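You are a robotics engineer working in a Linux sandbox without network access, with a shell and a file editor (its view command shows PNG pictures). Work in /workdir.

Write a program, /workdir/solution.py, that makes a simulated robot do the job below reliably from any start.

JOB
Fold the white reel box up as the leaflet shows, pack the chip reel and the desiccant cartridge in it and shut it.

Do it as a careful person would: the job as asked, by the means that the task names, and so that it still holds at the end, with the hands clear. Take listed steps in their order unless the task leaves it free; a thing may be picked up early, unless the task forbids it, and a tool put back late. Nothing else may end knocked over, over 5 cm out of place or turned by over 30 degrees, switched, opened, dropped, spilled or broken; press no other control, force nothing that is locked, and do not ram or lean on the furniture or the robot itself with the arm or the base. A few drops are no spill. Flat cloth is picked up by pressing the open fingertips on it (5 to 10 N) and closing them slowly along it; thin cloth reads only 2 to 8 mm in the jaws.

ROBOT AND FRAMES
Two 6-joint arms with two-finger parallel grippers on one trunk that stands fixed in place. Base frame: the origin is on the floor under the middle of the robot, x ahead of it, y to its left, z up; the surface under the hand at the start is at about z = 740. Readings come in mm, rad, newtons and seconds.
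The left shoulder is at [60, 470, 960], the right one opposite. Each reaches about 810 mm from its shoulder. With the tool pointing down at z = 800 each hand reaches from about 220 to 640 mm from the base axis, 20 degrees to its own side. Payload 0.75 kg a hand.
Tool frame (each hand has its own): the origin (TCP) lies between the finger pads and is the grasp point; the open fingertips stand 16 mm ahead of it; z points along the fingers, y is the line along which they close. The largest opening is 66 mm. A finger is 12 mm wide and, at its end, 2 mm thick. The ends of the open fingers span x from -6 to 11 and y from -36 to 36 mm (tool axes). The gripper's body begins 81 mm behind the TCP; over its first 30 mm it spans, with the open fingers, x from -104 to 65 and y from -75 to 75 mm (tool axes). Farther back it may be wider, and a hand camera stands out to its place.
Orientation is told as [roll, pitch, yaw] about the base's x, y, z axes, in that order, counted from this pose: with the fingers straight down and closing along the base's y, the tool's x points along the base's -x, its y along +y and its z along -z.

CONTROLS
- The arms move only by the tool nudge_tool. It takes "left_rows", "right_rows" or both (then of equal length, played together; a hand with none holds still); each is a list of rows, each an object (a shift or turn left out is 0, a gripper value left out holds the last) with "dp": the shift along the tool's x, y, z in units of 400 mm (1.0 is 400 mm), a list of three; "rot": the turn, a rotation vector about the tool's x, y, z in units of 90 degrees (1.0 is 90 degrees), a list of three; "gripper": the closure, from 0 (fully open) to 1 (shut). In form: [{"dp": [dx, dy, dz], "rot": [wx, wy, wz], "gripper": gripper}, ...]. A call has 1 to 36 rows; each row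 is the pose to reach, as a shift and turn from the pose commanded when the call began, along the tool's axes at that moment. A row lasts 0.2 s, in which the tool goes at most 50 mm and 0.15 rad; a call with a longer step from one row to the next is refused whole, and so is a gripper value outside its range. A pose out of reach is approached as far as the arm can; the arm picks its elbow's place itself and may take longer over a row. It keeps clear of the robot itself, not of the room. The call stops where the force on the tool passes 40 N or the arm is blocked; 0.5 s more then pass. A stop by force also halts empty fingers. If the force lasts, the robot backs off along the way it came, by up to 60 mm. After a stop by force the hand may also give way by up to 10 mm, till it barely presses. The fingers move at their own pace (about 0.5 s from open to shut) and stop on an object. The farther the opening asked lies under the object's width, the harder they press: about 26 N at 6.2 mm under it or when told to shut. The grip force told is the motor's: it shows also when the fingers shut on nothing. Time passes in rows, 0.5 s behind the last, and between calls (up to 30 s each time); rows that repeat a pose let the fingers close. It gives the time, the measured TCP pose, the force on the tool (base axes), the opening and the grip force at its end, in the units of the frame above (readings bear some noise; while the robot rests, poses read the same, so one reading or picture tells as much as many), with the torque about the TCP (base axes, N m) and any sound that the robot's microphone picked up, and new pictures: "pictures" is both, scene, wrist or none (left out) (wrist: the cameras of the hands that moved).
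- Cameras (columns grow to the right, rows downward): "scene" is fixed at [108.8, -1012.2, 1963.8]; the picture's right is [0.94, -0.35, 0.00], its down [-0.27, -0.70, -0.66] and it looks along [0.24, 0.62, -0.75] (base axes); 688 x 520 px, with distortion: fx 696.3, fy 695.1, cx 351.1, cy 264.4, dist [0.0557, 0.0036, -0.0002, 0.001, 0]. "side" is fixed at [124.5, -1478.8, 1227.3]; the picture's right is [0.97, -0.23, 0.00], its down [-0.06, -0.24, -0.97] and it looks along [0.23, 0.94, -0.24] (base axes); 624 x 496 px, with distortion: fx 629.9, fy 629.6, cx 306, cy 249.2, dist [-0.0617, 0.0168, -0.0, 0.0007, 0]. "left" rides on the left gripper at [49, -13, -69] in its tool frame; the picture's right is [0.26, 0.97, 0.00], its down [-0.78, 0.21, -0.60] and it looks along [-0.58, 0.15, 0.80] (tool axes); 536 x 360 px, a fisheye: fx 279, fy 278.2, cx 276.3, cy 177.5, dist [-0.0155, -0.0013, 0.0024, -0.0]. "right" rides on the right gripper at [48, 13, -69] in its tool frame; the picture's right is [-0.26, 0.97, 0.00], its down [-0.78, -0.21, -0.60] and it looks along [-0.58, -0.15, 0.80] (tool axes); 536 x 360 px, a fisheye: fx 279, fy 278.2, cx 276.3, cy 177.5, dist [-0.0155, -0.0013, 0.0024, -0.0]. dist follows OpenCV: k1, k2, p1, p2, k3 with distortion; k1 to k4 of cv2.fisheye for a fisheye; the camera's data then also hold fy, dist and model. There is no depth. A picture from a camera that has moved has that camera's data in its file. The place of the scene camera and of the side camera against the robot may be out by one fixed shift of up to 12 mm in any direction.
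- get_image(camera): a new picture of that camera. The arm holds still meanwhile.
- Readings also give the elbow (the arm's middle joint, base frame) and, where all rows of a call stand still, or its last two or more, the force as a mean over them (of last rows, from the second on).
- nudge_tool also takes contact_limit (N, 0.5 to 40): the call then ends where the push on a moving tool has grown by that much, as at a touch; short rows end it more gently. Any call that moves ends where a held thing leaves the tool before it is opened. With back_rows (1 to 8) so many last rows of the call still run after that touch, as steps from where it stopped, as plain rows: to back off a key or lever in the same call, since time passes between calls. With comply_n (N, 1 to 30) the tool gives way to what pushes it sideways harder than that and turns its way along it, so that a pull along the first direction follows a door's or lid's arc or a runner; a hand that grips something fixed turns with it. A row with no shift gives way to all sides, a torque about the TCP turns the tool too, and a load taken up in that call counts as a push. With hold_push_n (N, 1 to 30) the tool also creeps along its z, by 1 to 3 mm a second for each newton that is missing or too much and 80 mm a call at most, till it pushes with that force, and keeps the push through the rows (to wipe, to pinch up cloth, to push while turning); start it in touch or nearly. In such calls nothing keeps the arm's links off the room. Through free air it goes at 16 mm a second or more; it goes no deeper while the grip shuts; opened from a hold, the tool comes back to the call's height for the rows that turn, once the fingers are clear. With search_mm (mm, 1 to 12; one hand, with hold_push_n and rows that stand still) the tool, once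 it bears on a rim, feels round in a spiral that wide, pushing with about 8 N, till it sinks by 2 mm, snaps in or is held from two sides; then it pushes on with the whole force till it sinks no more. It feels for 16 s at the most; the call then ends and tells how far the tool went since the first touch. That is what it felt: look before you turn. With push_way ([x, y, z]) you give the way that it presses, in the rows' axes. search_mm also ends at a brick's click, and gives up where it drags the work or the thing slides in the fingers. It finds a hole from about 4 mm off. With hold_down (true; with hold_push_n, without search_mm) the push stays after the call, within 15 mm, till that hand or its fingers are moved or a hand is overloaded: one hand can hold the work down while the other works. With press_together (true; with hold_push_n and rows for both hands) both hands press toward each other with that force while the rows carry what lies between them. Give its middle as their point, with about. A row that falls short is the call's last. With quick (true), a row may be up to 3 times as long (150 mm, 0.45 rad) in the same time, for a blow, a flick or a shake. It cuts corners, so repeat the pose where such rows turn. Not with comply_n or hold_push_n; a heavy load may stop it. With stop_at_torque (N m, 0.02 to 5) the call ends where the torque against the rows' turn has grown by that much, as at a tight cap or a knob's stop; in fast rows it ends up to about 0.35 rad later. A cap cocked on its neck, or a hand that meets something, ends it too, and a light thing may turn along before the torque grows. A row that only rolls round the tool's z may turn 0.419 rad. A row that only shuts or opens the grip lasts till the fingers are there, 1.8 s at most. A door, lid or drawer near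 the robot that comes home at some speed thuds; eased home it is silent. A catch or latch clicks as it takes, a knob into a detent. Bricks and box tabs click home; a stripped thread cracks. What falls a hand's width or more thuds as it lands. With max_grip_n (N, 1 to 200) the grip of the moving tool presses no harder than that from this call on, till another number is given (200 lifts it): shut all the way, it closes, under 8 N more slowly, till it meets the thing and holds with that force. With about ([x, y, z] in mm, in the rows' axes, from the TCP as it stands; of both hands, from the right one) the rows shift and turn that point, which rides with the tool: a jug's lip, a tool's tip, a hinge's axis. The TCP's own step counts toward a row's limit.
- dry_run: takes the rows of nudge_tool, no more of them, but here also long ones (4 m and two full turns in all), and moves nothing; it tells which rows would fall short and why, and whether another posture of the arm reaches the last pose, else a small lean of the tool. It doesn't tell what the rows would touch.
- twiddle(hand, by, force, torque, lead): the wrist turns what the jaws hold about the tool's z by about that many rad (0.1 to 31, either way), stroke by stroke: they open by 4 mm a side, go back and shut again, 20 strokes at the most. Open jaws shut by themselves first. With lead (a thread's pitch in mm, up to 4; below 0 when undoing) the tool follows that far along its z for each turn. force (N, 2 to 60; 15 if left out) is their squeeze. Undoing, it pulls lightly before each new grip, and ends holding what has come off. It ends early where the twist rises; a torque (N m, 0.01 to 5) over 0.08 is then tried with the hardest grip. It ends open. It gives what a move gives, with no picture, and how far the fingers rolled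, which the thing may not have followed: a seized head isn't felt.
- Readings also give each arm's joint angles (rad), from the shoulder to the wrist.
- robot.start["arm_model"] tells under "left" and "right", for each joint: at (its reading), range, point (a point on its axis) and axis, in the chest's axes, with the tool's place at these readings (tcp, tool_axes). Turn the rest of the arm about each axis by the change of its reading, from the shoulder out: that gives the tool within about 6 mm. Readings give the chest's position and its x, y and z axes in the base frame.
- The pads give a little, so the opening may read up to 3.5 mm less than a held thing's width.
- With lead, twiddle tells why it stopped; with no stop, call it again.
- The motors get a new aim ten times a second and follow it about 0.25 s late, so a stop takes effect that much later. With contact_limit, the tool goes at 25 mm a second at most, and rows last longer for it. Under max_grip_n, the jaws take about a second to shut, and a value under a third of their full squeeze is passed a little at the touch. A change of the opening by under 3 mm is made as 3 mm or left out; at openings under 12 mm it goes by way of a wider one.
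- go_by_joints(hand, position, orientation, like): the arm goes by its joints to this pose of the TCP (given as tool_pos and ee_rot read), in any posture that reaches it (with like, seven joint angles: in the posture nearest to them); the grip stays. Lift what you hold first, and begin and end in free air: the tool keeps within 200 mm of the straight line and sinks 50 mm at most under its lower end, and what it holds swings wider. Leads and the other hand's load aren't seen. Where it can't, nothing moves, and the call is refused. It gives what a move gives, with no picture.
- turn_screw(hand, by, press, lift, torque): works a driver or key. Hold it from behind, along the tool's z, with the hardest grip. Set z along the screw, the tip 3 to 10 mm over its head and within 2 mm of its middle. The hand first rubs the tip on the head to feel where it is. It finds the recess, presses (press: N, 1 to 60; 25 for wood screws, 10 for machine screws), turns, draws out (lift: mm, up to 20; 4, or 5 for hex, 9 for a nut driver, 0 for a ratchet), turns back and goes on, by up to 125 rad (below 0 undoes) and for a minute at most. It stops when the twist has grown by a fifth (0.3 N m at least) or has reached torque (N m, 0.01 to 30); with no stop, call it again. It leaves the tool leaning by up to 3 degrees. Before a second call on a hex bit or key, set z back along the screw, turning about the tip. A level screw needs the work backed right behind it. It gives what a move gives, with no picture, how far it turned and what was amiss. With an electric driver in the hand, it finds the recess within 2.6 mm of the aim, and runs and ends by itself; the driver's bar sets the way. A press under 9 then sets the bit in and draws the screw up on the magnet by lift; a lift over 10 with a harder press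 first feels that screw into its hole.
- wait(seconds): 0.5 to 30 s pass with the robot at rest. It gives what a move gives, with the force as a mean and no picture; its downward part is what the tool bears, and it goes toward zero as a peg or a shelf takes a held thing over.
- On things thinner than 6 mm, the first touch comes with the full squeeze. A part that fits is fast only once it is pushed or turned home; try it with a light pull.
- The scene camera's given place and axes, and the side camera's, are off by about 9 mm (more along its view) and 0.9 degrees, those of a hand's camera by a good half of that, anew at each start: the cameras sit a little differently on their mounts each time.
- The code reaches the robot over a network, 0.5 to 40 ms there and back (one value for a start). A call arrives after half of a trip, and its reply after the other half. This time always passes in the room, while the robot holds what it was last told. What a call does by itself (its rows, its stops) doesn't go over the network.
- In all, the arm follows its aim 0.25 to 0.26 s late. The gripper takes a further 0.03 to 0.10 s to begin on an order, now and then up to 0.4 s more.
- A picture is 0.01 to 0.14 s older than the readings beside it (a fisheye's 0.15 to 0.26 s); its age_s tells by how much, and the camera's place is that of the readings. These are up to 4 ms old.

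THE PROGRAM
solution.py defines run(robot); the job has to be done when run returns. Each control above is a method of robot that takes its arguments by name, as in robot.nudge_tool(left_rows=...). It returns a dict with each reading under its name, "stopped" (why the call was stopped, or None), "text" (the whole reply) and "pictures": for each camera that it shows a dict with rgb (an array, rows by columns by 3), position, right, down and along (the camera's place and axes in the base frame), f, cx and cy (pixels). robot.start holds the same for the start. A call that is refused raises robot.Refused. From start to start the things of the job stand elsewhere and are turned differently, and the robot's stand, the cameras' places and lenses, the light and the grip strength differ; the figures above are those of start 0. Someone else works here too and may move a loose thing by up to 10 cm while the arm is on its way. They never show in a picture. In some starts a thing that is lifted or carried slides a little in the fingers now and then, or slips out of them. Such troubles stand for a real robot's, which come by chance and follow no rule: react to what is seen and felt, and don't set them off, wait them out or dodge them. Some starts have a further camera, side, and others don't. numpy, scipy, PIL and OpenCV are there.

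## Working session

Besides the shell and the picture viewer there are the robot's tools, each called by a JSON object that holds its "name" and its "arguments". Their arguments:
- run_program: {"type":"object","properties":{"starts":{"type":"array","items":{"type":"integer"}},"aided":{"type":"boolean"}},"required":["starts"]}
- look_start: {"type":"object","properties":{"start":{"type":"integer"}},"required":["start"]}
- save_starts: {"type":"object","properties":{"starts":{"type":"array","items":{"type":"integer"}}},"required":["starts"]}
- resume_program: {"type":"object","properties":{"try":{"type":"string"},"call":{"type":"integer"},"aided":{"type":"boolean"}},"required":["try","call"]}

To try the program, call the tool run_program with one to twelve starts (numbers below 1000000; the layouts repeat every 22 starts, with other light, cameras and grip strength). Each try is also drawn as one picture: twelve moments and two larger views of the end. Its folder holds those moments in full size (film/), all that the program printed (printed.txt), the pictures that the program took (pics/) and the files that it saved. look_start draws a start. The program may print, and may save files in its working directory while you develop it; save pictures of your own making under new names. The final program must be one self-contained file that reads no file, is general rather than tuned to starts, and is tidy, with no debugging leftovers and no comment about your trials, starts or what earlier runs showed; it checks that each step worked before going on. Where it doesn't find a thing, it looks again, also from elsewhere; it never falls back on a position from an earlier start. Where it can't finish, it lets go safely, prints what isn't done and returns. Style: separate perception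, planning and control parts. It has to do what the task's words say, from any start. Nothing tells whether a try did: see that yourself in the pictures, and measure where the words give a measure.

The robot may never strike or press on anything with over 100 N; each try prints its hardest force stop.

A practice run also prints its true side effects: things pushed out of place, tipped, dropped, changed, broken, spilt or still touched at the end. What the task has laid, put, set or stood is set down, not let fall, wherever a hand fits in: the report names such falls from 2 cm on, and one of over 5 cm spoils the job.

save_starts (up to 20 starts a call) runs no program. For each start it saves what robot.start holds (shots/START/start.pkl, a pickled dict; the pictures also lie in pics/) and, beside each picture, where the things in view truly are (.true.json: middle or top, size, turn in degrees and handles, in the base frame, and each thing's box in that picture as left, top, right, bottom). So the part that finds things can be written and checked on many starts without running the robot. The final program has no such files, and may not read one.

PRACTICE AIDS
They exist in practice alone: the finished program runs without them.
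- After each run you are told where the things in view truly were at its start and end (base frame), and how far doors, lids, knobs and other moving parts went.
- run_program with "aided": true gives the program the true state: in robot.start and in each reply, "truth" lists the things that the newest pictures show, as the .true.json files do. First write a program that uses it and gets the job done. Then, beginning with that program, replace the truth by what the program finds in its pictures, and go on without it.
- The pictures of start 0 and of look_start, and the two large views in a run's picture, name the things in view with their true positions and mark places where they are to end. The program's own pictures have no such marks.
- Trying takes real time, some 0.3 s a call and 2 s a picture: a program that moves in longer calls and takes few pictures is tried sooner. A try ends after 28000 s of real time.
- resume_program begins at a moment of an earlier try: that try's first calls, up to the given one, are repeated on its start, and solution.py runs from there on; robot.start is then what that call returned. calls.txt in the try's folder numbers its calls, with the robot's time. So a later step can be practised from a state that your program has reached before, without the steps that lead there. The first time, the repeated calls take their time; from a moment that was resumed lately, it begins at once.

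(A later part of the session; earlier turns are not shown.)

```bash
cd /workdir && cat src/e_plan3.py
```

```text
# ======================================================================================================
# Planning: the steps, and the ways to do each
# ======================================================================================================

FINGER_CHOICES, SWINGS = (1, -1), (0, -12, 12, -24, 24)
WALLS, EARS = ('side+', 'side-', 'front'), ('back ear+', 'back ear-', 'front ear+', 'front ear-')
EYE, GAZE = vec(49, 0, -69), unit(vec(-.35, 0, .94))

# Notches (u, v) of the blank in which a fingertip can push it, and the way that each is open without a hold from the opposite one
NOTCHES = np.array(_symmetric([(113.5, -179.5), (108.5, 378), (131, 176)]))
ESCAPES = np.array(_symmetric([(0, 0), (.93, -.37), (0, 0)]))

# Sites (x, y, degrees) around which both arms reach the tray, the lid, or a box that is nearly shut
TRAY_HOME, LID_HOME, SHUT_HOME = (410, -10, -12), (405, -130, -4), (400, -10, 0)


@dataclass
class Way:
    """One way to do a step: its path for a box, how much it is liked, where (u, v) the other hand may pin the box,
    and where the hand needs the table under it."""
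    path: partial
    liking: float = 0.
    pins: list = ()
    feet: list = ()

    def outline(self, box):
        """A few poses that stand for the whole path."""
        return stacked([aim for stage in self.path(box) for aim in stage[::-3][::-1]])

    def __getitem__(self, key):
        return self.path.keywords[key]


@dataclass
class Step:
    """The ways to do a step and the panels that they touch. The other hand either takes one of the helpers' ways,
    or pins the box with some force (u, v, z) and opening. Sweep gives the blocks that the card moves through."""
    ways: list
    touches: tuple
    home: tuple = TRAY_HOME
    pin_force: tuple = (0, 0, -15)
    pin_gap: float = OPEN
    helpers: list = ()
    sweep: partial = None
    hands: tuple = HANDS


def sign_of(name):
    return -1 if name.endswith('-') else 1


def roll_step(name):
    """Give the front a first bend by lifting its edge, or a side by lifting the blank at the opposite edge."""
    if name == 'front':
        return front_step(partial(roll_path, name=name, along=0, span=FRONT_EDGE - WALL_V, top=53, push=3.5), -2)
    s = sign_of(name)
    path = partial(roll_path, name=sided('side', -s), span=2 * SIDE_U + WALL, top=34, push=6.5)
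    ways = [Way(partial(path, along=along, finger=finger, swing=swing), -abs(swing) / 100,
                [(s * 137, np.clip(along + shift, -70, 70)) for shift in (0, -40, 40)], [(-s * 166, along)])
            for along, finger, swing in product((-85, -40, 0, 40, 85), FINGER_CHOICES, SWINGS)]
    return Step(ways, (sided('side', -s),), pin_force=(-3.5 * s, 0, -15), sweep=partial(tipped_blocks, pinned=name, degrees=36))


def tilt_step(name):
    """Give a panel a first bend, by tipping the box about its crease."""
    s, kind = sign_of(name), name.rstrip('+-')
    walls, alongs, pins, top, share, gap, home = {
        'side': ([sided('side', -s)], (-70, 0, 70), [(s * 137, v) for v in (0, -60, 60)], 45, 1, OPEN, TRAY_HOME),
        'front': (['side+', 'side-'], (20, 60), [(u, -142) for u in (0, -50, 50)], 42, 1, 20, TRAY_HOME),
        'wing': ([sided('side', -s)], (-20, 60), [(s * 128, v) for v in (270, 240, 310)], 45, 1, 30, LID_HOME),
        'flap': (['front'], (-50, 0, 50), [(u, 402) for u in (0, -50, 50)], 45, .5, 30, LID_HOME)}[kind]
    ways = [Way(partial(tilt_path, name=wall, along=along, finger=finger, swing=swing, pinned=name, top=top, share=share), -abs(swing) / 200, pins)
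            for wall, along, finger, swing in product(walls, alongs, FINGER_CHOICES, (0, -15, 15, -30, 30))]
    return Step(ways, tuple(walls), home, (0, 0, -8), gap, sweep=partial(tipped_blocks, pinned=name, degrees=top))


def fold_step(name, final):
    s, kind = sign_of(name), name.rstrip('+-')
    places = {'side': [(v, [(-s * u, np.clip(v, -65, 65)) for u in (20, 60)]) for v in (-85, -40, 0, 40, 85)],
              'wing': [(v, [(-s * u, max(v - back, 200)) for back in (0, 50) for u in (0, 50)]) for v in (230, 280, 330)],
              'flap': [(u, [(u, v) for v in (280, 250, 225)]) for u in (-55, 0, 55)]}[kind]
    ways = [Way(partial(fold_path, name=name, along=along, finger=finger, swing=swing, final=final, lean=lean),
                -abs(swing) / 100 + (lean - 14) / 40, pins)
            for (along, pins), finger, swing, lean in product(places, FINGER_CHOICES, SWINGS, (8, 14))]
    return Step(ways, (name,), TRAY_HOME if kind == 'side' else LID_HOME, (*3 * vec(*PANELS[name][2]), -14))


def ear_step(name, final):
    ways = [Way(partial(ear_path, name=name, heading=heading, lean=lean, finger=finger, final=final), -lean / 50,
                [(0, -PANELS[name][2][1] * v) for v in (20, 55)])
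            for (heading, lean), finger in product([(0, 0), *product(range(0, 360, 45), (10, 20))], FINGER_CHOICES)]
    return Step(ways, (PANELS[name][0],), pin_force=(0, 0, -10))


def front_step(path, brace):
    ways = [Way(partial(path, finger=finger, swing=swing), -abs(swing) / 100, [(u, v) for v in (40, 10) for u in (0, -40, 40)])
            for finger, swing in product(FINGER_CHOICES, SWINGS)]
    return Step(ways, ('front', 'front ear+', 'front ear-'), pin_force=(0, brace, -15))


def seat_step():
    return Step([Way(partial(seat_path, finger=finger, lean=lean), -abs(lean) / 30) for finger, lean in product(FINGER_CHOICES, (0, -6, 6))], WALLS)


def raise_step(flat):
    ways = [Way(partial(raise_path, along=along, finger=finger, swing=swing, flat=flat), -abs(swing) / 150, [(along, v) for v in (-40, -65)])
            for along, finger, swing in product((-40, 0, 40), FINGER_CHOICES, SWINGS)]
    return Step(ways, ('back',), LID_HOME, (0, 0, -9), sweep=lambda box: lid_blocks(box, (25, 5), (55, 10), (90, 0), (90, 26)))


def lay_step(name, hand):
    if name == 'reel':
        ways = [Way(partial(lay_reel_path, heading=heading, finger=finger)) for heading, finger in product((45, 135), FINGER_CHOICES)]
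    else:
        ways = [Way(partial(lay_cartridge_path, heading=heading, finger=finger, lean=lean), -abs(lean) / 100)
                for heading, finger, lean in product(range(0, 180, 30), FINGER_CHOICES, (0, -15, 15))]
    return Step(ways, WALLS, SHUT_HOME, hands=(hand,))


def nudge_step(heading, off, goal):
    return Step([Way(partial(nudge_reel_path, heading=heading, finger=finger, off=off, goal=goal)) for finger in FINGER_CHOICES], WALLS, SHUT_HOME)


def shut_step():
    return Step([Way(partial(flap_path, lean=lean), -abs(lean - 21) / 40) for lean in (15, 21, 28)], tuple(HINGES), SHUT_HOME,
                helpers=[Way(partial(shut_path, finger=finger, swing=swing), -abs(swing) / 100) for finger, swing in product(FINGER_CHOICES, SWINGS)],
                sweep=lambda box: lid_blocks(box, (60, 10), (90, 20), (90, 50)))


def carry_step(walls, site):
    return Step([Way(partial(carry_path, name=wall, along=along, finger=finger, swing=swing, site=site), -abs(swing) / 200 - abs(along) / 400)
                 for wall, along, finger, swing in product(walls, (-60, 0, 60), FINGER_CHOICES, (0, -20, 20, -40, 40))], walls)


# ======================================================================================================
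# Planning: which hand does a step and how, what the other hand does, and where the box has to stand
# ======================================================================================================

@dataclass
class Plan:
    """The helper gives the other hand's path for a box."""
    ease: float = -np.inf
    hand: str = None
    way: Way = None
    helper: partial = None


def thing_blocks(name, site):
    """The room that a thing takes up."""
    R = about_z(site[2])
    holder = [((0, 0, TABLE), R, (62, 35, 42))]
    parts = {'reel': [((0, 0, REEL_HEIGHT + 20), R, (90, 10, 70)), *holder], 'holder': holder,
             'cartridge': [((0, 0, TABLE), R, CARTRIDGE * vec(1, 1, 2))],
             'leaflet': [((0, 0, 872), R @ turn(EY, -54), (166, 212, 5)), ((60, 0, TABLE), R, (140, 225, 20))]}
    return [Block(placed(vec(*centre)[None], site)[0], axes, vec(*half)) for centre, axes, half in parts[name]]


def home_site(box, home):
    """A home, mirrored for a box that has its lid to the right."""
    x, y, yaw = home[0], home[1] * np.sign(np.cos(box.yaw)), np.radians(home[2] if np.cos(box.yaw) > 0 else 180 - home[2])
    return vec(x, y, box.yaw + wrap(yaw - box.yaw))


def edge_points(box):
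    table = EDGE_TABLE[::4]
    return box.place(np.c_[table[:, :2], np.zeros(len(table))], table[:, 4].astype(int))


def rest_aim(hand):
    side = np.sign(SHOULDER[hand][1])
    return Aim(vec(390, side * 370, 1060), attitude(-side * 75, 24))


def survey_aims(hand):
    side = np.sign(SHOULDER[hand][1])
    return [Aim(vec(x, side * y, 1075), attitude(side * heading, 0)) for x, y, heading in ((410, 340, 60), (340, 190, -15), (390, 170, -95))]


class Attitudes:
    """Attitudes of a hand, by heading (away from its shoulder), lean and roll, and how much each is liked."""

    def __init__(self, headings, leans):
        angles = grid(headings, leans, (0, 270, 90))
        self.R = np.array([attitude(*row) for row in angles])
        self.liking = -abs(angles[:, 0]) / 500 - abs(angles[:, 1] - 15) / 200 - angles[:, 2] % 180 / 250


REACHING, SLIDING = Attitudes((-75, 75, 25), (6, 46, 10)), Attitudes((-180, 150, 30), (6, 16, 10))


class Stances:
    """Attitudes for one hand at some points of the table; those at the first points are liked more."""

    def __init__(self, hand, points, attitudes=REACHING):
        outward = np.arctan2(*(points - SHOULDER[hand]).T[1::-1])
        self.R = (about_z(outward)[:, None] @ attitudes.R).reshape(-1, 3, 3)
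        self.index = np.repeat(np.arange(len(points)), len(attitudes.R))
        self.points, self.liking = points[self.index], np.tile(attitudes.liking, len(points)) - .07 * self.index

    def presses(self, gap, shifts):
        """For each attitude, the poses that press at some shifts from its point."""
        tips, gaps = pressing_tip(self.R, gap)
        p = (self.points - np.einsum('nij,nj->ni', self.R, tips))[:, None] + shifts
        return p, np.broadcast_to(self.R[:, None], (*p.shape, 3)), np.broadcast_to(gaps[:, None], p.shape[:2])


class Planner:
    """Knows the things on the table (name: site) and its near edge, and chooses among the ways to do a step."""
    FAIR, GOOD = .2, .5

    def __init__(self, estimate):
        self.estimate, self.things, self.edge = estimate, {}, vec(300, 0)

    def blocks(self, but=None):
        return [block for name, site in self.things.items() if name != but for block in thing_blocks(name, site)]

    def room(self, hand, box, touches=(), but=None):
        return Room(self.estimate.kinematics(hand), self.blocks(but), sum((raised_blocks(shape, touches) for shape in self.estimate.shapes(box)), []))

    def support(self, points):
        """How far points lie within the table's edge."""
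        return points[..., 0] - self.edge[0] - self.edge[1] * points[..., 1]

    def space(self, points):
        """How far sets of points keep from the robot's platform and the things."""
        return np.min([block.distance(points).min(-1) for block in (PLATFORM, *self.blocks())], 0)

    def plan(self, box, step):
        return self._plan(box, step, self._outlines(box, step.ways))

    @staticmethod
    def _outlines(box, ways):
        p, R, gap = map(np.array, zip(*(way.outline(box) for way in ways)))
        return box.local(p), box.R.T @ R, gap

    def _plan(self, box, step, outlines, least=-.3):
        swept = step.sweep(box) if step.sweep else []
        limit = min((self.space(np.vstack([block.points() for block in swept])) - 3) / 15, 1) if swept else 1
        if limit < least:
            return Plan()
        p, R, gap = outlines[0] @ box.R.T + box.origin, box.R @ outlines[1], outlines[2]
        rooms = {hand: self.room(hand, box, step.touches) for hand in step.hands}
        rated = [(ease, hand, i) for hand in step.hands for i, ease in enumerate(np.minimum(rooms[hand].ease_of(p, R, gap), limit))
                 if ease > least and all(self.support(box.at(*foot)) > 0 for foot in step.ways[i].feet)]
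        best, merit, known = Plan(), -np.inf, {}
        for ease, hand, i in sorted(rated, key=lambda r: -r[0] - step.ways[r[2]].liking)[:25]:
            way, helper = step.ways[i], None
            if ease + way.liking > merit and (way.pins or step.helpers):
                arm = rooms[hand].swept(p[i], R[i], gap[i])
                helper_ease, helper = self._helper(other(hand), box, step, arm) if step.helpers else \
                    self._pin(other(hand), box, step, way.pins, swept, arm, known)
                ease = min(ease, helper_ease)
            if ease + way.liking > merit and ease > least:
                best, merit = Plan(ease, hand, way, helper), ease + way.liking
        return best

    def _helper(self, hand, box, step, arm):
        room = self.room(hand, box, step.touches).beside(arm)
        eases = room.ease_of(*map(np.array, zip(*(way.outline(box) for way in step.helpers))))
        best = np.argmax(eases + [way.liking for way in step.helpers])
        return eases[best], step.helpers[best].path

    def _pin(self, hand, box, step, spots, swept, arm, known):
        """The most comfortable way to press on one of some spots beside the other arm, and its ease."""
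        key = hand, tuple(spots)
        if key not in known:
            room, stances = self.room(hand, box), Stances(hand, np.array([box.at(*spot, CARD) for spot in spots]))
            room.blocks += swept
            poses = stances.presses(step.pin_gap, np.outer((35, 0), EZ))
            known[key] = room, stances, poses, np.where(self.support(stances.points) > 0, room.ease_of(*poses), -np.inf)
        room, stances, poses, alone = known[key]
        chosen = np.argsort(-alone - stances.liking)[:60]
        eases = np.minimum(alone[chosen], room.beside(arm).ease_of(*(part[chosen, 1:] for part in poses)))
        best = np.argmax(eases + stances.liking[chosen])
        return 1.5 * eases[best], partial(pin_path, spot=spots[stances.index[chosen[best]]], R=stances.R[chosen[best]],
                                          force=step.pin_force, gap=step.pin_gap)

    def free_sites(self, box, home):
        """Sites to which the box can slide straight from here, the nearest to a home first."""
        home = home_site(box, home)
        sites = home + grid((-72, 108, 18), (-225, 225, 25), (-.5, .875, .125)) * vec(1, 1, np.sign(np.cos(box.yaw)))
        apart = lambda site: np.linalg.norm((sites - site) * vec(1.6, 1, 250), axis=1)
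        sites = sites[np.argsort(apart(home) + .4 * apart(box.site))]
        rim = edge_points(box.placed(0, 0, 0))
        now = self.space(placed(rim, box.site))
        for site in sites[(self.support(sites) > 75) & (apart(box.site) > 12)]:
            if self.space(placed(rim, site)) > 18 and self.space(placed(rim, np.linspace(box.site, site, 8))).min() > min(now - 1, 12):
                yield site

    def site_for(self, box, step):
        """A site where the step is easier than here, if there is one."""
        outlines = self._outlines(box, step.ways)
        best, ease = None, max(self._plan(box, step, outlines).ease + .1, -.1)
        for tried, site in enumerate(islice(self.free_sites(box, step.home), 500)):
            if ease > self.GOOD - tried / 1000:
                break
            plan = self._plan(box.placed(*site), step, outlines, ease)
            if plan.way:
                best, ease = site, plan.ease
        return best

    def drag(self, box, site):
        """Paths on which the fingertips, in opposite notches of the blank, slide it to another site; and their ease."""
        tracks = np.array([[box.placed(*between).at(*notch) for between in np.linspace(box.site, site, 5)] for notch in NOTCHES])
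        ways, options = unit(np.gradient(tracks, axis=1) + 2 * EZ) * vec(1, 1, 0), {}
        tracks += ways * np.linspace(0, 2, 5)[:, None]
        holds = np.minimum(self.support(tracks).min(1) / 15 - .5, 1 - 6 * ((ways @ box.R)[..., :2] * ESCAPES[:, None]).sum(2).max(1))
        for hand in HANDS:
            room, stances = self.room(hand, box), Stances(hand, tracks[:, 2], SLIDING)
            p, R, gap = stances.presses(0, (tracks - tracks[:, 2:3])[stances.index])
            digging = Posture(hand, room.kinematics.joints(p, R)[0]).digging(tracks[stances.index], ways[stances.index]).max(1)
            undercut = (stances.R[..., 2] * unit(box.origin - stances.points)).sum(1)
            eases = np.min([room.ease_of(p, R, gap), (.62 - digging) * 2, .45 + undercut], 0).reshape(len(tracks), -1)
            eases = np.minimum(eases + SLIDING.liking / 4, holds[:, None])
            options[hand] = [(row.max(), drag_path(track, R[row.argmax()]))
                             for row, track, R in zip(eases, tracks, stances.R.reshape(len(tracks), -1, 3, 3))]
        pairs = [(min(options['left'][i][0], options['right'][j][0]), options['left'][i][1], options['right'][j][1])
                 for i, j in np.argwhere((NOTCHES[:, None] * NOTCHES < 0).all(2))]
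        for ease, left, right in sorted(pairs, key=lambda pair: -pair[0])[:30]:
            if all(self.room('left', box).beside(self.room('right', box).swept(*stacked([b]))).ease([a]) > min(ease, .3) - .01 for a, b in zip(left, right)):
                return ease, {'left': left, 'right': right}
        return -np.inf, None

    def take(self, box, name):
        """The best way to take a thing; its path is made from the thing's site."""
        ways = [Way(partial(take_reel_path, slant=slant, finger=finger), -abs(slant) / 100)
                for slant, finger in product((0, -15, 15, -30, 30), FINGER_CHOICES)] if name == 'reel' else \
            [Way(partial(take_cartridge_path, finger=finger, lean=lean), -abs(lean) / 100) for finger, lean in product(FINGER_CHOICES, (0, -15, 15))]
        outlines = [np.array(part) for part in zip(*(way.outline(self.things[name]) for way in ways))]
        plans = [Plan(ease, hand, way) for hand in HANDS for way, ease in zip(ways, self.room(hand, box, but=name).ease_of(*outlines))]
        return max(plans, key=lambda plan: plan.ease + plan.way.liking)

    def parking(self, box, is_bare):
        """A site for the cartridge out of the blank's way, unless it is there already."""
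        needed = np.vstack([edge_points(box.placed(*between)) for turned in (-.15, .25)
                            for between in np.linspace(box.site, home_site(box, TRAY_HOME) + turned * EZ, 4)])
        now = self.things['cartridge']
        sites = np.vstack([now, grid((300, 620, 20), (-660, 660, 20), (0, 0, 1))])
        room = np.linalg.norm(sites[:, None, :2] - needed[:, :2], axis=2).min(1)
        around = placed(np.array([(x, y, TABLE) for x, y in ring(55) + ring(20, count=4)]), sites)
        clear = np.min([block.distance(around).min(1) for block in self.blocks('cartridge')], 0) > 70
        near = np.linalg.norm((sites - SHOULDER[self.take(box, 'cartridge').hand])[:, :2], axis=1) < 540
        merit = np.where(is_bare(around).all(1) & clear & near, np.minimum(room, 150) - np.linalg.norm((sites - now)[:, :2], axis=1) / 20, 0)
        return sites[np.argmax(merit)] if room[0] < 60 and merit.max() > room[0] + 15 else None

    def set_down(self, box, hand, site):
        paths = [put_cartridge_path(vec(*site[:2], TABLE), about_z(site[2]), finger, 0) for finger in FINGER_CHOICES]
        return max(paths, key=lambda path: self.room(hand, box).ease(sum(path, [])))

    def order_of_sides(self, box):
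        """The far side first, unless the near one is much easier to begin with."""
        far, near = WALLS[:2] if np.cos(box.yaw) > 0 else WALLS[1::-1]

        def best_ease(step):
            site = None if self.plan(box, step).ease > self.FAIR else self.site_for(box, step)
            return self.plan(box if site is None else box.placed(*site), step).ease

        ease = best_ease(roll_step(far))
        return (far, near) if ease > .1 or ease > best_ease(roll_step(near)) - .1 else (near, far)

    def _gazes(self, box, hand, point, distance):
        """Aims at which a hand's camera sees a point clear of the fingers, their lines of sight, and their ease."""
        tip, R = EYE + distance * GAZE, Stances(hand, point[None]).R
        return [Aim(point, axes, tip) for axes in R], R @ GAZE, self.room(hand, box).ease_of((point - R @ tip)[:, None], R[:, None], OPEN)

    def viewpoints(self, box, name):
        """For each hand, the better one first, the aim from which it sees best how far a panel is folded."""
        point, motion = box.at(*np.mean(PANELS[name][3], 0), 0, name), box.frames[name][0][:, 2] * (name != 'base')
        options = []
        for hand in HANDS:
            aims, sight, ease = self._gazes(box, hand, point, 250)
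            merit = 2 * np.minimum(ease, .5) + np.minimum(np.linalg.norm(np.cross(sight, motion), axis=1), .8) - .3 * sight[:, 2] + REACHING.liking / 10
            options.append((merit.max(), hand, aims[merit.argmax()]))
        return [(hand, aim) for merit, hand, aim in sorted(options, key=lambda option: -option[0]) if merit > .8]

    def close_looks(self, box, hand):
        """Aims from which a hand sees the blank in postures that differ much."""
        options = []
        for u, v in product((-90, 90), (-110, 110, 260)):
            aims, _, ease = self._gazes(box, hand, box.at(u, v), 200)
            options += [aim for aim, easy in zip(aims, ease > .6) if easy]
        joints = self.estimate.kinematics(hand).joints(*stacked(options)[:2])[0] * vec(2, 2, 2, 1, 2, .5)
        chosen = [np.argmin(np.linalg.norm(joints - joints.mean(0), axis=1))]
        for _ in range(3):
            chosen.append(np.argmax(np.linalg.norm(joints[:, None] - joints[chosen], axis=2).min(1)))
        return [options[i] for i in sorted(chosen, key=lambda i: joints[i, 5])]
```

```bash
cd /workdir && cat src/e_plan2.py
```

```text
# ======================================================================================================
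# Planning: the paths of the folds. A path is a list of stages, each a list of aims; it starts in free air.
# ======================================================================================================

NO_FORCE = np.zeros(3)


@dataclass
class Crease:
    """A place on the crease of a panel whose parent lies on the table."""
    hinge: np.ndarray
    out: np.ndarray
    length: float

    @classmethod
    def of(cls, box, name, along):
        _, point, out, outline = PANELS[name]
        point = vec(*point) + along * vec(*out)[::-1] ** 2
        return cls(box.at(*point, CARD / 2), box.way(*out), ((outline - point) @ out).max())

    def at(self, radius, degrees, behind=0.):
        """A point in the plane of the panel when it is folded so far, or some way behind that plane."""
        return self.hinge + self.radial(degrees) * radius - self.normal(degrees) * behind

    def radial(self, degrees):
        c, s = polar(1, degrees)
        return self.out * c + EZ * s

    def normal(self, degrees):
        return self.radial(degrees + 90)

    def angle(self, point, behind=0.):
        """How far the panel is folded when a point lies some way behind it."""
        x, z = (point - self.hinge) @ self.out, (point - self.hinge)[2]
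        return np.degrees(np.arctan2(z, x) % (2 * np.pi) + np.arcsin(min(behind / np.hypot(x, z), 1)))

    def hand(self, finger, lean, swing):
        """A pad facing the panel's edge, leaning under it and swung along it; also the finger's lower corner."""
        R = turn(np.cross(EZ, self.out), lean) @ turn(self.out, swing) @ hand_axes(-EZ, finger * self.out)
        corner = -1 if R[2, 0] > 0 else 1
        toe = np.degrees(np.arcsin(corner * R[:, 0] @ self.out)) + 5
        return turn(EZ, toe * np.sign(np.cross(self.out, corner * R[:, 0])[2])) @ R, fingertip(finger, corner=corner)


def crease_moment(degrees, rest=0.):
    """About what it takes to hold a long crease at an angle, in N mm."""
    return np.interp(degrees, (18, 60, 125, 165), (140, 200, 310, 520)) * np.clip((degrees - rest) / (18 + rest / 2), 0, 1)


def roll_path(box, name, along, finger, swing, span, top, push, lean=12.):
    """Catch the edge of a side or the front with a pad and lift it, so that the blank bends at a crease some span away."""
    crease = Crease.of(box, name, along)
    if name == 'front':
        crease.length = FRONT_EDGE - WALL_V
    axis = Crease(crease.at(crease.length - span, 0), crease.out, span)
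    edge = Aim(crease.at(crease.length, 0) - CARD / 2 * EZ, *crease.hand(finger, lean, swing), force=-push * crease.out, pace=4)
    beside = edge.shifted(5 * crease.out, force=NO_FORCE)

    def lifted(degrees, pace):
        force = axis.normal(degrees) * min(1, .4 + degrees / 30) * (.3 + 185 / span) - axis.radial(degrees) * (push + min(degrees / 10, 2))
        return edge.but(point=axis.at(axis.length - degrees / 14, degrees, CARD / 2), force=force, pace=pace)

    hover = beside.shifted(30 * EZ, pace=30)
    return [[hover], [beside.shifted(6 * EZ, pace=30), beside.but(force=-3 * EZ)], [edge],
            [lifted(1, 1.5), lifted(3, 3), *(lifted(a, 8) for a in np.linspace(8, top, 5))],
            [*(lifted(a, 14).but(force=-3 * crease.out) for a in np.linspace(top, 2, 5)[1:]), beside.shifted(8 * (crease.out + EZ), pace=8), hover]]


def wall_grip(box, name, along, finger, swing):
    crease = Crease.of(box, name, along)
    R = turn(crease.out, swing) @ hand_axes(-EZ, finger * crease.out)
    return Aim(crease.at(crease.length - 15, 90) - 3.2 * crease.out * (name == 'front'), R, vec(TIP_X, 0, 2), 40, pace=20)


def tilt_path(box, name, along, finger, swing, pinned, top, share):
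    """Take an upright wall and tip the box about the crease of a pinned panel; the hand turns by a share of that."""
    crease, (axis, centre) = Crease.of(box, name, along), box.hinges[pinned]
    grip = wall_grip(box, name, along, finger, swing)
    knee = crease.hinge if share == 1 else box.at(0, (WALL_V + LID_V) / 2, CARD / 2)

    def tipped(degrees):
        held = turn(axis, -degrees * share)
        return grip.but(point=centre + turn(axis, -degrees) @ (knee - centre) + held @ (grip.point - knee),
                        R=held @ grip.R, gap=0, pace=16)

    up = [tipped(a) for a in np.linspace(0, top, 5)]
    return [[grip.shifted(50 * EZ, gap=OPEN)], [grip, up[0].but(hold=3)], up[1:],
            [*up[-2::-1], grip.but(hold=2), grip.shifted(50 * EZ, gap=OPEN)]]


def fold_path(box, name, along, finger, swing, final, lean=12.):
    """Put a pad under the raised edge of a panel, and push the panel up and over."""
    crease, rest = Crease.of(box, name, along), max(box.angles[name], 7.)
    (R, tip), slope, radius = crease.hand(finger, lean, swing), 85.5 - lean, crease.length - 11

    def pushed(degrees):
        moment = crease_moment(degrees, rest) * (1 if 'side' in name else .7)
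        if degrees >= slope:
            return Aim(crease.at(radius, degrees, 2), R, tip, force=crease.normal(degrees) * moment / radius, pace=7)
        edge, down = crease.at(crease.length, degrees, CARD / 2), -crease.radial(slope)
        point = edge + down * min(np.interp(degrees, (10, 45), (9, 12)), (edge[2] - TABLE - 1) / -down[2])
        preload = 4 * np.cos(np.radians(degrees)) * crease.radial(degrees)
        return Aim(point, R, tip, force=crease.normal(degrees) * moment / crease.length - preload, pace=6)

    first = pushed(rest).but(pace=4)
    beside = first.shifted(10 * crease.out, force=NO_FORCE)
    hover = beside.shifted(EZ * (crease.at(crease.length, rest)[2] + 25 - beside.point[2]), pace=30)
    marks = [rest, *(a for a in (95, 120, 137) if rest + 10 < a < final - 6), final]
    strokes = [[pushed(a) for a in np.linspace(low, high, 2 + int((high - low) / 14))[1:]] for low, high in zip(marks, marks[1:])]
    back = [pushed(a).but(force=NO_FORCE, pace=14) for a in np.linspace(final, np.clip(final - 80, 65, 75), 5)[1:]]
    return [[hover], [beside.shifted(6 * EZ, pace=30), beside, first], *strokes, [*back, back[-1].shifted(50 * EZ, pace=25)]]


def ear_path(box, name, heading, lean, finger, final):
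    """Take an ear loosely between the fingers and twist it in. Twisting ahead of it, and sliding toward its crease,
    holds the side out, so that the ear's lower edge stays off the card."""
    side, (_, v), (_, out), outline = PANELS[name]
    along, u = box.R @ attitude(heading, lean)[:, 2], np.sign(outline[0][0]) * (SIDE_U + 46)

    def forked(degrees, lead, wall=86., gap=5 + lean / 4.5, pace=9):
        radius = np.interp(degrees, (45, 100, 135), (38, 29, 36))
        normal = box.folded({side: wall, name: degrees + lead}).frames[name][0][:, 2]
        point = box.folded({side: wall, name: degrees}).at(u, v + out * radius, CARD / 2, name)
        return Aim(point, hand_axes(along, finger * normal), vec(TIP_X, 0, 2), gap, pace=pace)

    rest = min(box.angles[name], 80)
    astride = forked(rest, 0, box.angles[side], 30, 20)
    arc = [forked(a, np.interp(a, (35, 80), (22, 6))) for a in np.linspace(rest + 3, final, 10)]
    back = [forked(a, 0, 89, pace=14) for a in np.linspace(final, 80, 4)[1:]]
    return [[astride.shifted(40 * EZ)], [astride, forked(rest, 0).but(hold=2), *arc[:6]], arc[6:],
            [*back, back[-1].but(gap=30, hold=1), back[-1].shifted(40 * EZ, gap=30, pace=20)]]


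def front_shape(box, wall, bend):
    """The front with its wall at an angle and its two upper creases bent by so much on average."""
    inner = np.interp(bend, (0, 15, 55, 90), (0, 12, 42, 88))
    return box.folded({'front': wall, 'top': 2 * bend - inner, 'inner': inner})


def curl_path(box, finger, swing, lean=12.):
    """Put a pad under the raised edge of the front, and raise it till the wall stands and its top bends."""
    out, edge = box.way(0, -1), box.at(0, -FRONT_EDGE, 0, 'inner')
    R, tip = Crease.of(box, 'front', 0).hand(finger, lean, swing)
    first = Aim(edge - min(edge[2] - TABLE - 3, 10) * EZ, R, tip, pace=5)
    beside = first.shifted(10 * out)

    def raised(wall, bend, under, force):
        return Aim(front_shape(box, wall, bend).at(0, -FRONT_EDGE, 1, 'inner') - under * EZ, R, tip, force=-force * out, pace=6)

    def curled(wall, bend, force):
        shape = front_shape(box, wall, bend)
        return Aim(shape.at(0, -207, 0, 'inner'), R, tip, force=force * shape.frames['inner'][0][:, 2], pace=7)

    curl = [first.but(force=-3 * out), raised(20, 4, 10, 3), raised(33, 7, 11, 3), raised(46, 8, 12, 2.5),
            curled(66, 9, 2), curled(88, 10, 2.4), curled(91, 25, 4), curled(91, 38, 5)]
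    back = [aim.but(force=NO_FORCE, pace=15) for aim in curl[-2:2:-1]]
    return [[beside.shifted(35 * EZ, pace=30)], [beside.but(pace=15), *curl], [*back, back[-1].shifted(60 * EZ, pace=25)]]


def tuck_path(box, finger, swing, again):
    """Bring the inner wall over the ears: by pushing on it, or, if it has been bent over before, by standing the front wall up.
    Pinch the double wall low down, so that the tabs scrape over the floor, and rock the hand, which draws them into their slots."""
    inward, crease = box.way(0, 1), Crease.of(box, 'front', 0)

    def hand(lean):
        return turn(box.way(1, 0), lean) @ turn(inward, swing) @ hand_axes(-EZ, finger * inward)

    def pushed(wall, top, inner, radius, force, pace=6, lean=25, pinch=True):
        shape = box.folded({'front': wall, 'top': top, 'inner': inner})
        point, normal = shape.at(0, -169.2 - radius, -1, 'inner'), shape.frames['inner'][0][:, 2]
        gap = (box.local(point)[1] + WALL_V + 4) / np.cos(np.radians(lean)) - force * (normal @ -inward) / 4 if pinch else 40
        return Aim(point, hand(lean), fingertip(finger, gap), gap, force * (normal[2] * EZ if pinch else normal), pace)

    def propped(wall, force):
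        return Aim(crease.at(43, wall, CARD / 2), hand(42), fingertip(-finger, 46), 46, force * crease.normal(wall), 6)

    def astride(gap, height, lean=0, press=0, hold=0):
        return Aim(box.at(0, -WALL_V - CARD / 2 + max(gap, 9.5) / 2, height), hand(lean), fingertip(), gap, -press * EZ, 6, hold)

    over = [propped(40, 0), propped(55, 1), propped(72, 3), propped(88, 5)] if again else \
        [pushed(*shape, pinch=False) for shape in ((50, 28, 12, 24, 1), (72, 34, 12, 20, 2.5), (88, 45, 16, 14, 8, 4),
                                                   (89, 68, 20, 12, 11, 1.2), (89, 92, 22, 13, 12, 1.2))] + [pushed(88, 92, 30, 20, 10, 3)]
    down = [pushed(88, 90, 42, 27, 9), pushed(88, 90, 54, 30, 9, lean=20), pushed(88, 90, 62, 32, 9, lean=14)]
    beside = over[0].shifted(-35 * inward, force=NO_FORCE, pace=20)
    return [[beside.shifted(40 * EZ, pace=30)], [beside, *over],
            [*down, astride(36, 22, press=5), astride(36, 7, press=6, hold=2), astride(22, 7, press=4, hold=2)],
            [astride(22, 7, press=2, hold=2), astride(0, 7, press=2, hold=4), *(astride(0, 6.5, lean) for lean in (-4, -8, -12, -16, -16, -16, -8, 0))],
            [astride(30, 9, hold=3), astride(30, 90).but(pace=20)]]


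def seat_path(box, finger, lean):
    """Press on the top of the double wall with both fingertips, to drive its tabs home."""
    R = turn(box.way(1, 0), lean) @ hand_axes(-EZ, finger * box.way(1, 0))
    top = Aim(box.at(0, -INNER_FACE - 3, WALL + CARD), R, fingertip(), pace=4)
    return [[top.shifted(40 * EZ, pace=30)], [top.shifted(6 * EZ, pace=15), top.but(force=-14 * EZ, hold=3)], [top, top.shifted(40 * EZ, pace=20)]]


def raise_path(box, along, finger, swing, flat):
    """Lift a flat lid by its flap, which leaves a gap under it; from there push it up with shut jaws till the back wall stands."""
    def hand(lean):
        closing = box.way(0, *polar(1, -lean))
        return turn(closing, swing) @ hand_axes(np.cross(closing, box.way(1, 0)), finger * closing)

    def held(back, gap=0, pull=2, hold=0):
        flap = box.angles['flap'] - back / 3
        shape = box.folded({'back': back, 'lid': back / 12, 'flap': flap})
        return Aim(shape.at(along, FLAP_V + 30, CARD / 2, 'flap'), hand(90 - flap - back), vec(TIP_X, 0, 2), gap,
                   pull * shape.frames['back'][0][:, 1], 20, hold)

    def lifted(back, lid, force=1., pace=14):
        shape, lean = box.folded({'back': back, 'lid': lid}), np.interp(back + lid, (5, 20, 124), (48, 60, 62))
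        point = shape.at(along, FLAP_V, 0, 'lid') - box.way(0, *polar(28, max(back + lid, 111 - lean)))
        point[2] = max(point[2], TABLE + 3)
        return Aim(point, hand(lean), gap=0, force=force * shape.frames['lid'][0][:, 2], pace=pace)

    astride, let_go, under = held(0, 30, 0), held(8, 34, 0, 2), lifted(4, 0, 0, 8)
    arc = [lifted(*step) for step in ((8, 1), (16, 3), (30, 6), (48, 9), (68, 11), (88, 13), (90, 24))]
    down = [lifted(*step, 0, 20) for step in ((80, 16), (55, 10), (28, 6))]
    by_flap = [[astride.shifted(-45 * astride.R[:, 2])], [astride, held(0, 0, 0, 3), held(8), held(22), held(35), held(48, hold=10)],
               [held(35), held(22), held(8, 0, 0), let_go, let_go.shifted(-45 * let_go.R[:, 2])]]
    from_below = [[under.shifted(box.way(0, 60, 50), pace=20)], [under.shifted(box.way(0, 35, 3), pace=20), under, *arc],
                  [*down, down[-1].shifted(box.way(0, 70, 45), pace=25)]]
    return by_flap + from_below if flat else from_below


def shut_path(box, finger, swing):
    """Push the lid over close to its hinge, till it is ajar and the other finger stands behind the back wall; then bear down on it.
    A lid that has been over before gives way too easily for that, so the other finger first stands the back wall up."""
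    def hand(degrees):
        closing = box.way(0, *polar(1, np.interp(degrees, (50, 110, 120, 164), (105, 116, 124, 156))))
        return turn(closing, swing) @ hand_axes(np.cross(box.way(1, 0), closing), finger * closing)

    def pushed(back, lid, radius, force):
        shape = box.folded({'back': back, 'lid': lid})
        return Aim(shape.at(0, LID_V + radius, -1, 'lid'), hand(back + lid), fingertip(finger), force=force * shape.frames['lid'][0][:, 2], pace=9)

    def propped(back, force):
        return Aim(crease.at(41, back, 2), hand(back + lid - 15), fingertip(-finger), force=force * crease.normal(back), pace=6)

    back, lid, crease = box.angles['back'], box.angles['lid'], Crease.of(box, 'back', 0)
    up = [propped(back, 0), propped((back + 90) / 2, 2), propped(90, 4)] if lid > 35 else \
        [pushed(*step) for step in ((back, lid, 165, 0), (65, lid + 2, 130, 1), (88, lid + 6, 80, 2), (90, 34, 56, 2.5), (90, 48, 56, 2.5))]
    ajar = pushed(90, 74, 61, 2)
    down = [ajar.shifted(box.way(0, -2, -13), force=box.way(0, -1, -force), pace=2) for force in (3, 6, 9, 9)]
    return [[up[0].shifted(box.way(0, 70, 20), pace=25)], [*up, pushed(90, max(lid, 60), 57, 2.5), ajar], down, [ajar.free().shifted(box.way(0, 15, 50))]]


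def flap_path(box, lean):
    """Keep the box from sliding while the lid comes over. Sweep the flap's edge in over the front wall with the sides of the fingers,
    and rub along it, which lets it slip down behind that wall. Press the lid home."""
    def at(v, z, lean=lean, push=0, pace=20, hold=0):
        return Aim(box.at(0, v, z), box.R @ attitude(90, lean), fingertip(corner=-1), 50, box.way(0, push), pace, hold)

    sweep = [at(v, WALL + 10, push=push, pace=5) for v, push in ((-130, 0), (-118, 3), (-108, 4.5), (-98, 5))]
    home = at(-75, WALL + 2).but(tip=fingertip(corner=1), force=-6 * EZ, pace=5, hold=2)
    return [[at(-140, 60, 42)], [at(-123, 36, 42), at(-WALL_V - 3, 36, 42, pace=4, hold=1)], [at(-155, 38, 42), at(-165, 95).but(gap=OPEN, hold=2)],
            [at(-150, WALL + 10, pace=15), *sweep],
            [sweep[-1].shifted(box.way(u, 0, 2), pace=5) for u in (-18, 18, -12, 0)],
            [at(-106, WALL + 10, push=2, pace=2), at(-125, 66, pace=8), at(-165, 95).but(gap=OPEN, hold=2)],
            [at(-150, 125), home.free().shifted(65 * EZ), home.shifted(35 * EZ, force=-2 * EZ, pace=15), home], [home.free().shifted(50 * EZ, pace=10)]]


def carry_path(box, name, along, finger, swing, site):
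    """Take an upright wall and slide the box to another site."""
    grips = [wall_grip(box.placed(*between), name, along, finger, swing) for between in np.linspace(box.site, site, 7)]
    return [[grips[0].shifted(50 * EZ, gap=OPEN)], [grips[0], grips[0].but(gap=0, hold=3)],
            [*(grip.shifted(2 * EZ, gap=0, pace=16) for grip in grips), grips[-1].but(gap=0, hold=1)],
            [grips[-1].but(hold=2), grips[-1].shifted(50 * EZ, gap=OPEN)]]


def pressing_tip(R, gap):
    """The point of the hand that presses on the table, and the opening: both fingertips if they are level, else the lower one."""
    level = abs(R[..., 2, 1]) < .05
    tip = fingertip() + np.where(level[..., None], -np.sign(R[..., 2, :1]) * TIP_HALF_WIDTH * EX, -np.sign(R[..., 2, 1:2]) * (OPEN + 3) / 2 * EY)
    return tip, np.where(level, gap, OPEN)


def press_aim(point, R, force, gap):
    """A single fingertip presses more lightly."""
    tip, gap = pressing_tip(R, gap)
    return Aim(point, R, tip, float(gap), force * (min(1, 7 / -force[2]) if tip[1] else 1), 4)


def pin_path(box, spot, R, force, gap):
    press = press_aim(box.at(*spot, CARD), R, box.way(*force), gap)
    return [[press.free().shifted(35 * EZ)], [press.free().shifted(6 * EZ), press.but(force=-5 * EZ, hold=1)], [press]]


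def drag_path(track, R):
    """Slide a fingertip lightly over the table."""
    ahead = np.gradient(track, axis=0)
    return [press_aim(point, R, 3 * way / max(np.linalg.norm(way), 4) - 4 * EZ, 0) for point, way in zip(track, ahead)]


def take_reel_path(site, slant, finger):
    """Grip the standing reel by its rim, some degrees from the top, and lift it out of its holder."""
    normal = about_z(site[2]) @ EY
    outward = turn(normal, slant) @ EZ
    grip = Aim(vec(*site[:2], REEL_HEIGHT) + (REEL_RADIUS - BITE) * outward, hand_axes(-outward, finger * normal), pace=15)
    return [[grip.shifted(75 * outward, pace=30)], [grip, grip.but(gap=0, hold=4)],
            [grip.shifted(12 * EZ, gap=0, pace=6), grip.shifted(75 * EZ, gap=0)]]


def lay_reel_path(box, heading, finger):
    """From over a corner, stand the reel's far edge on the floor, and let its near edge down on the lower finger."""
    ahead = box.way(*polar(1, heading))

    def hand(lean):
        along = np.sin(np.radians(lean)) * ahead - np.cos(np.radians(lean)) * EZ
        return hand_axes(along, -finger * (EZ + ahead))

    def lowered(foot, slope, lean, gap, depth=BITE, pace=10):
        run, rise = polar(2 * REEL_RADIUS, slope)
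        return Aim(box.at(0, 2, CARD + rise) + (foot - run) * ahead, hand(lean), fingertip(finger, gap) - depth * EZ, gap, pace=pace)

    standing = lowered(76, 40, 50, REEL_WIDTH).but(gap=0)
    arc = [lowered(*step) for step in ((77, 37, 50, 26), (79, 33, 48, 34), (81, 29, 45, 44), (83, 25, 41, 55), (86, 21, 36, OPEN), (89, 14, 30, OPEN))]
    last = lowered(89, 6, 24, OPEN, 0, 3).shifted(-5 * ahead, hold=1)
    return [[standing.shifted(95 * EZ - 12 * ahead, pace=30)], [standing.shifted(25 * EZ - 4 * ahead, pace=15), standing.but(pace=5, hold=1)],
            arc, [last], [last.shifted(30 * EZ, pace=10), last.shifted(90 * EZ, pace=30)]]


def nudge_reel_path(box, heading, finger, off, goal):
    """From a corner of the box, push the lying reel from so far off the middle (toward that corner) to a goal."""
    out = box.way(*polar(1, heading))
    R = hand_axes(.25 * out - EZ, finger * np.cross(EZ, out))
    start, end = (Aim(box.at(0, 0, CARD + 9) + (REEL_RADIUS + 10 + extra) * out, R, gap=0, pace=4) for extra in (min(off + 5, 16), goal))
    return [[start.shifted(70 * EZ, pace=30)], [start.but(pace=12), end.but(force=-1.5 * out, hold=2)],
            [end.shifted(4 * out), end.shifted(70 * EZ, pace=20)]]


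def cartridge_grip(centre, R, finger, lean):
    """The jaws across the width of the desiccant cartridge."""
    return Aim(centre - 2 * EZ, turn(R[:, 1], lean) @ hand_axes(-EZ, finger * R[:, 1]), fingertip() - 2 * EZ, pace=15)


def take_cartridge_path(site, finger, lean):
    grip = cartridge_grip(vec(*site[:2], TABLE + CARTRIDGE[2]), about_z(site[2]), finger, lean)
    return [[grip.shifted(70 * EZ, pace=30)], [grip, grip.but(gap=0, hold=4)], [grip.shifted(10 * EZ, gap=0, pace=6), grip.shifted(70 * EZ, gap=0)]]


def put_cartridge_path(place, R, finger, lean):
    grip = cartridge_grip(place + CARTRIDGE[2] * EZ, R, finger, lean).but(gap=0)
    return [[grip.shifted(90 * EZ, pace=30)], [grip.shifted(12 * EZ), grip.but(force=-2 * EZ, pace=4, hold=1)],
            [grip.but(gap=OPEN, hold=3), grip.shifted(90 * EZ, gap=OPEN, pace=20, hold=1)]]


def lay_cartridge_path(box, heading, finger, lean):
    return put_cartridge_path(box.at(0, 0, CARD + REEL_WIDTH), box.R @ turn(EZ, heading), finger, lean)
```

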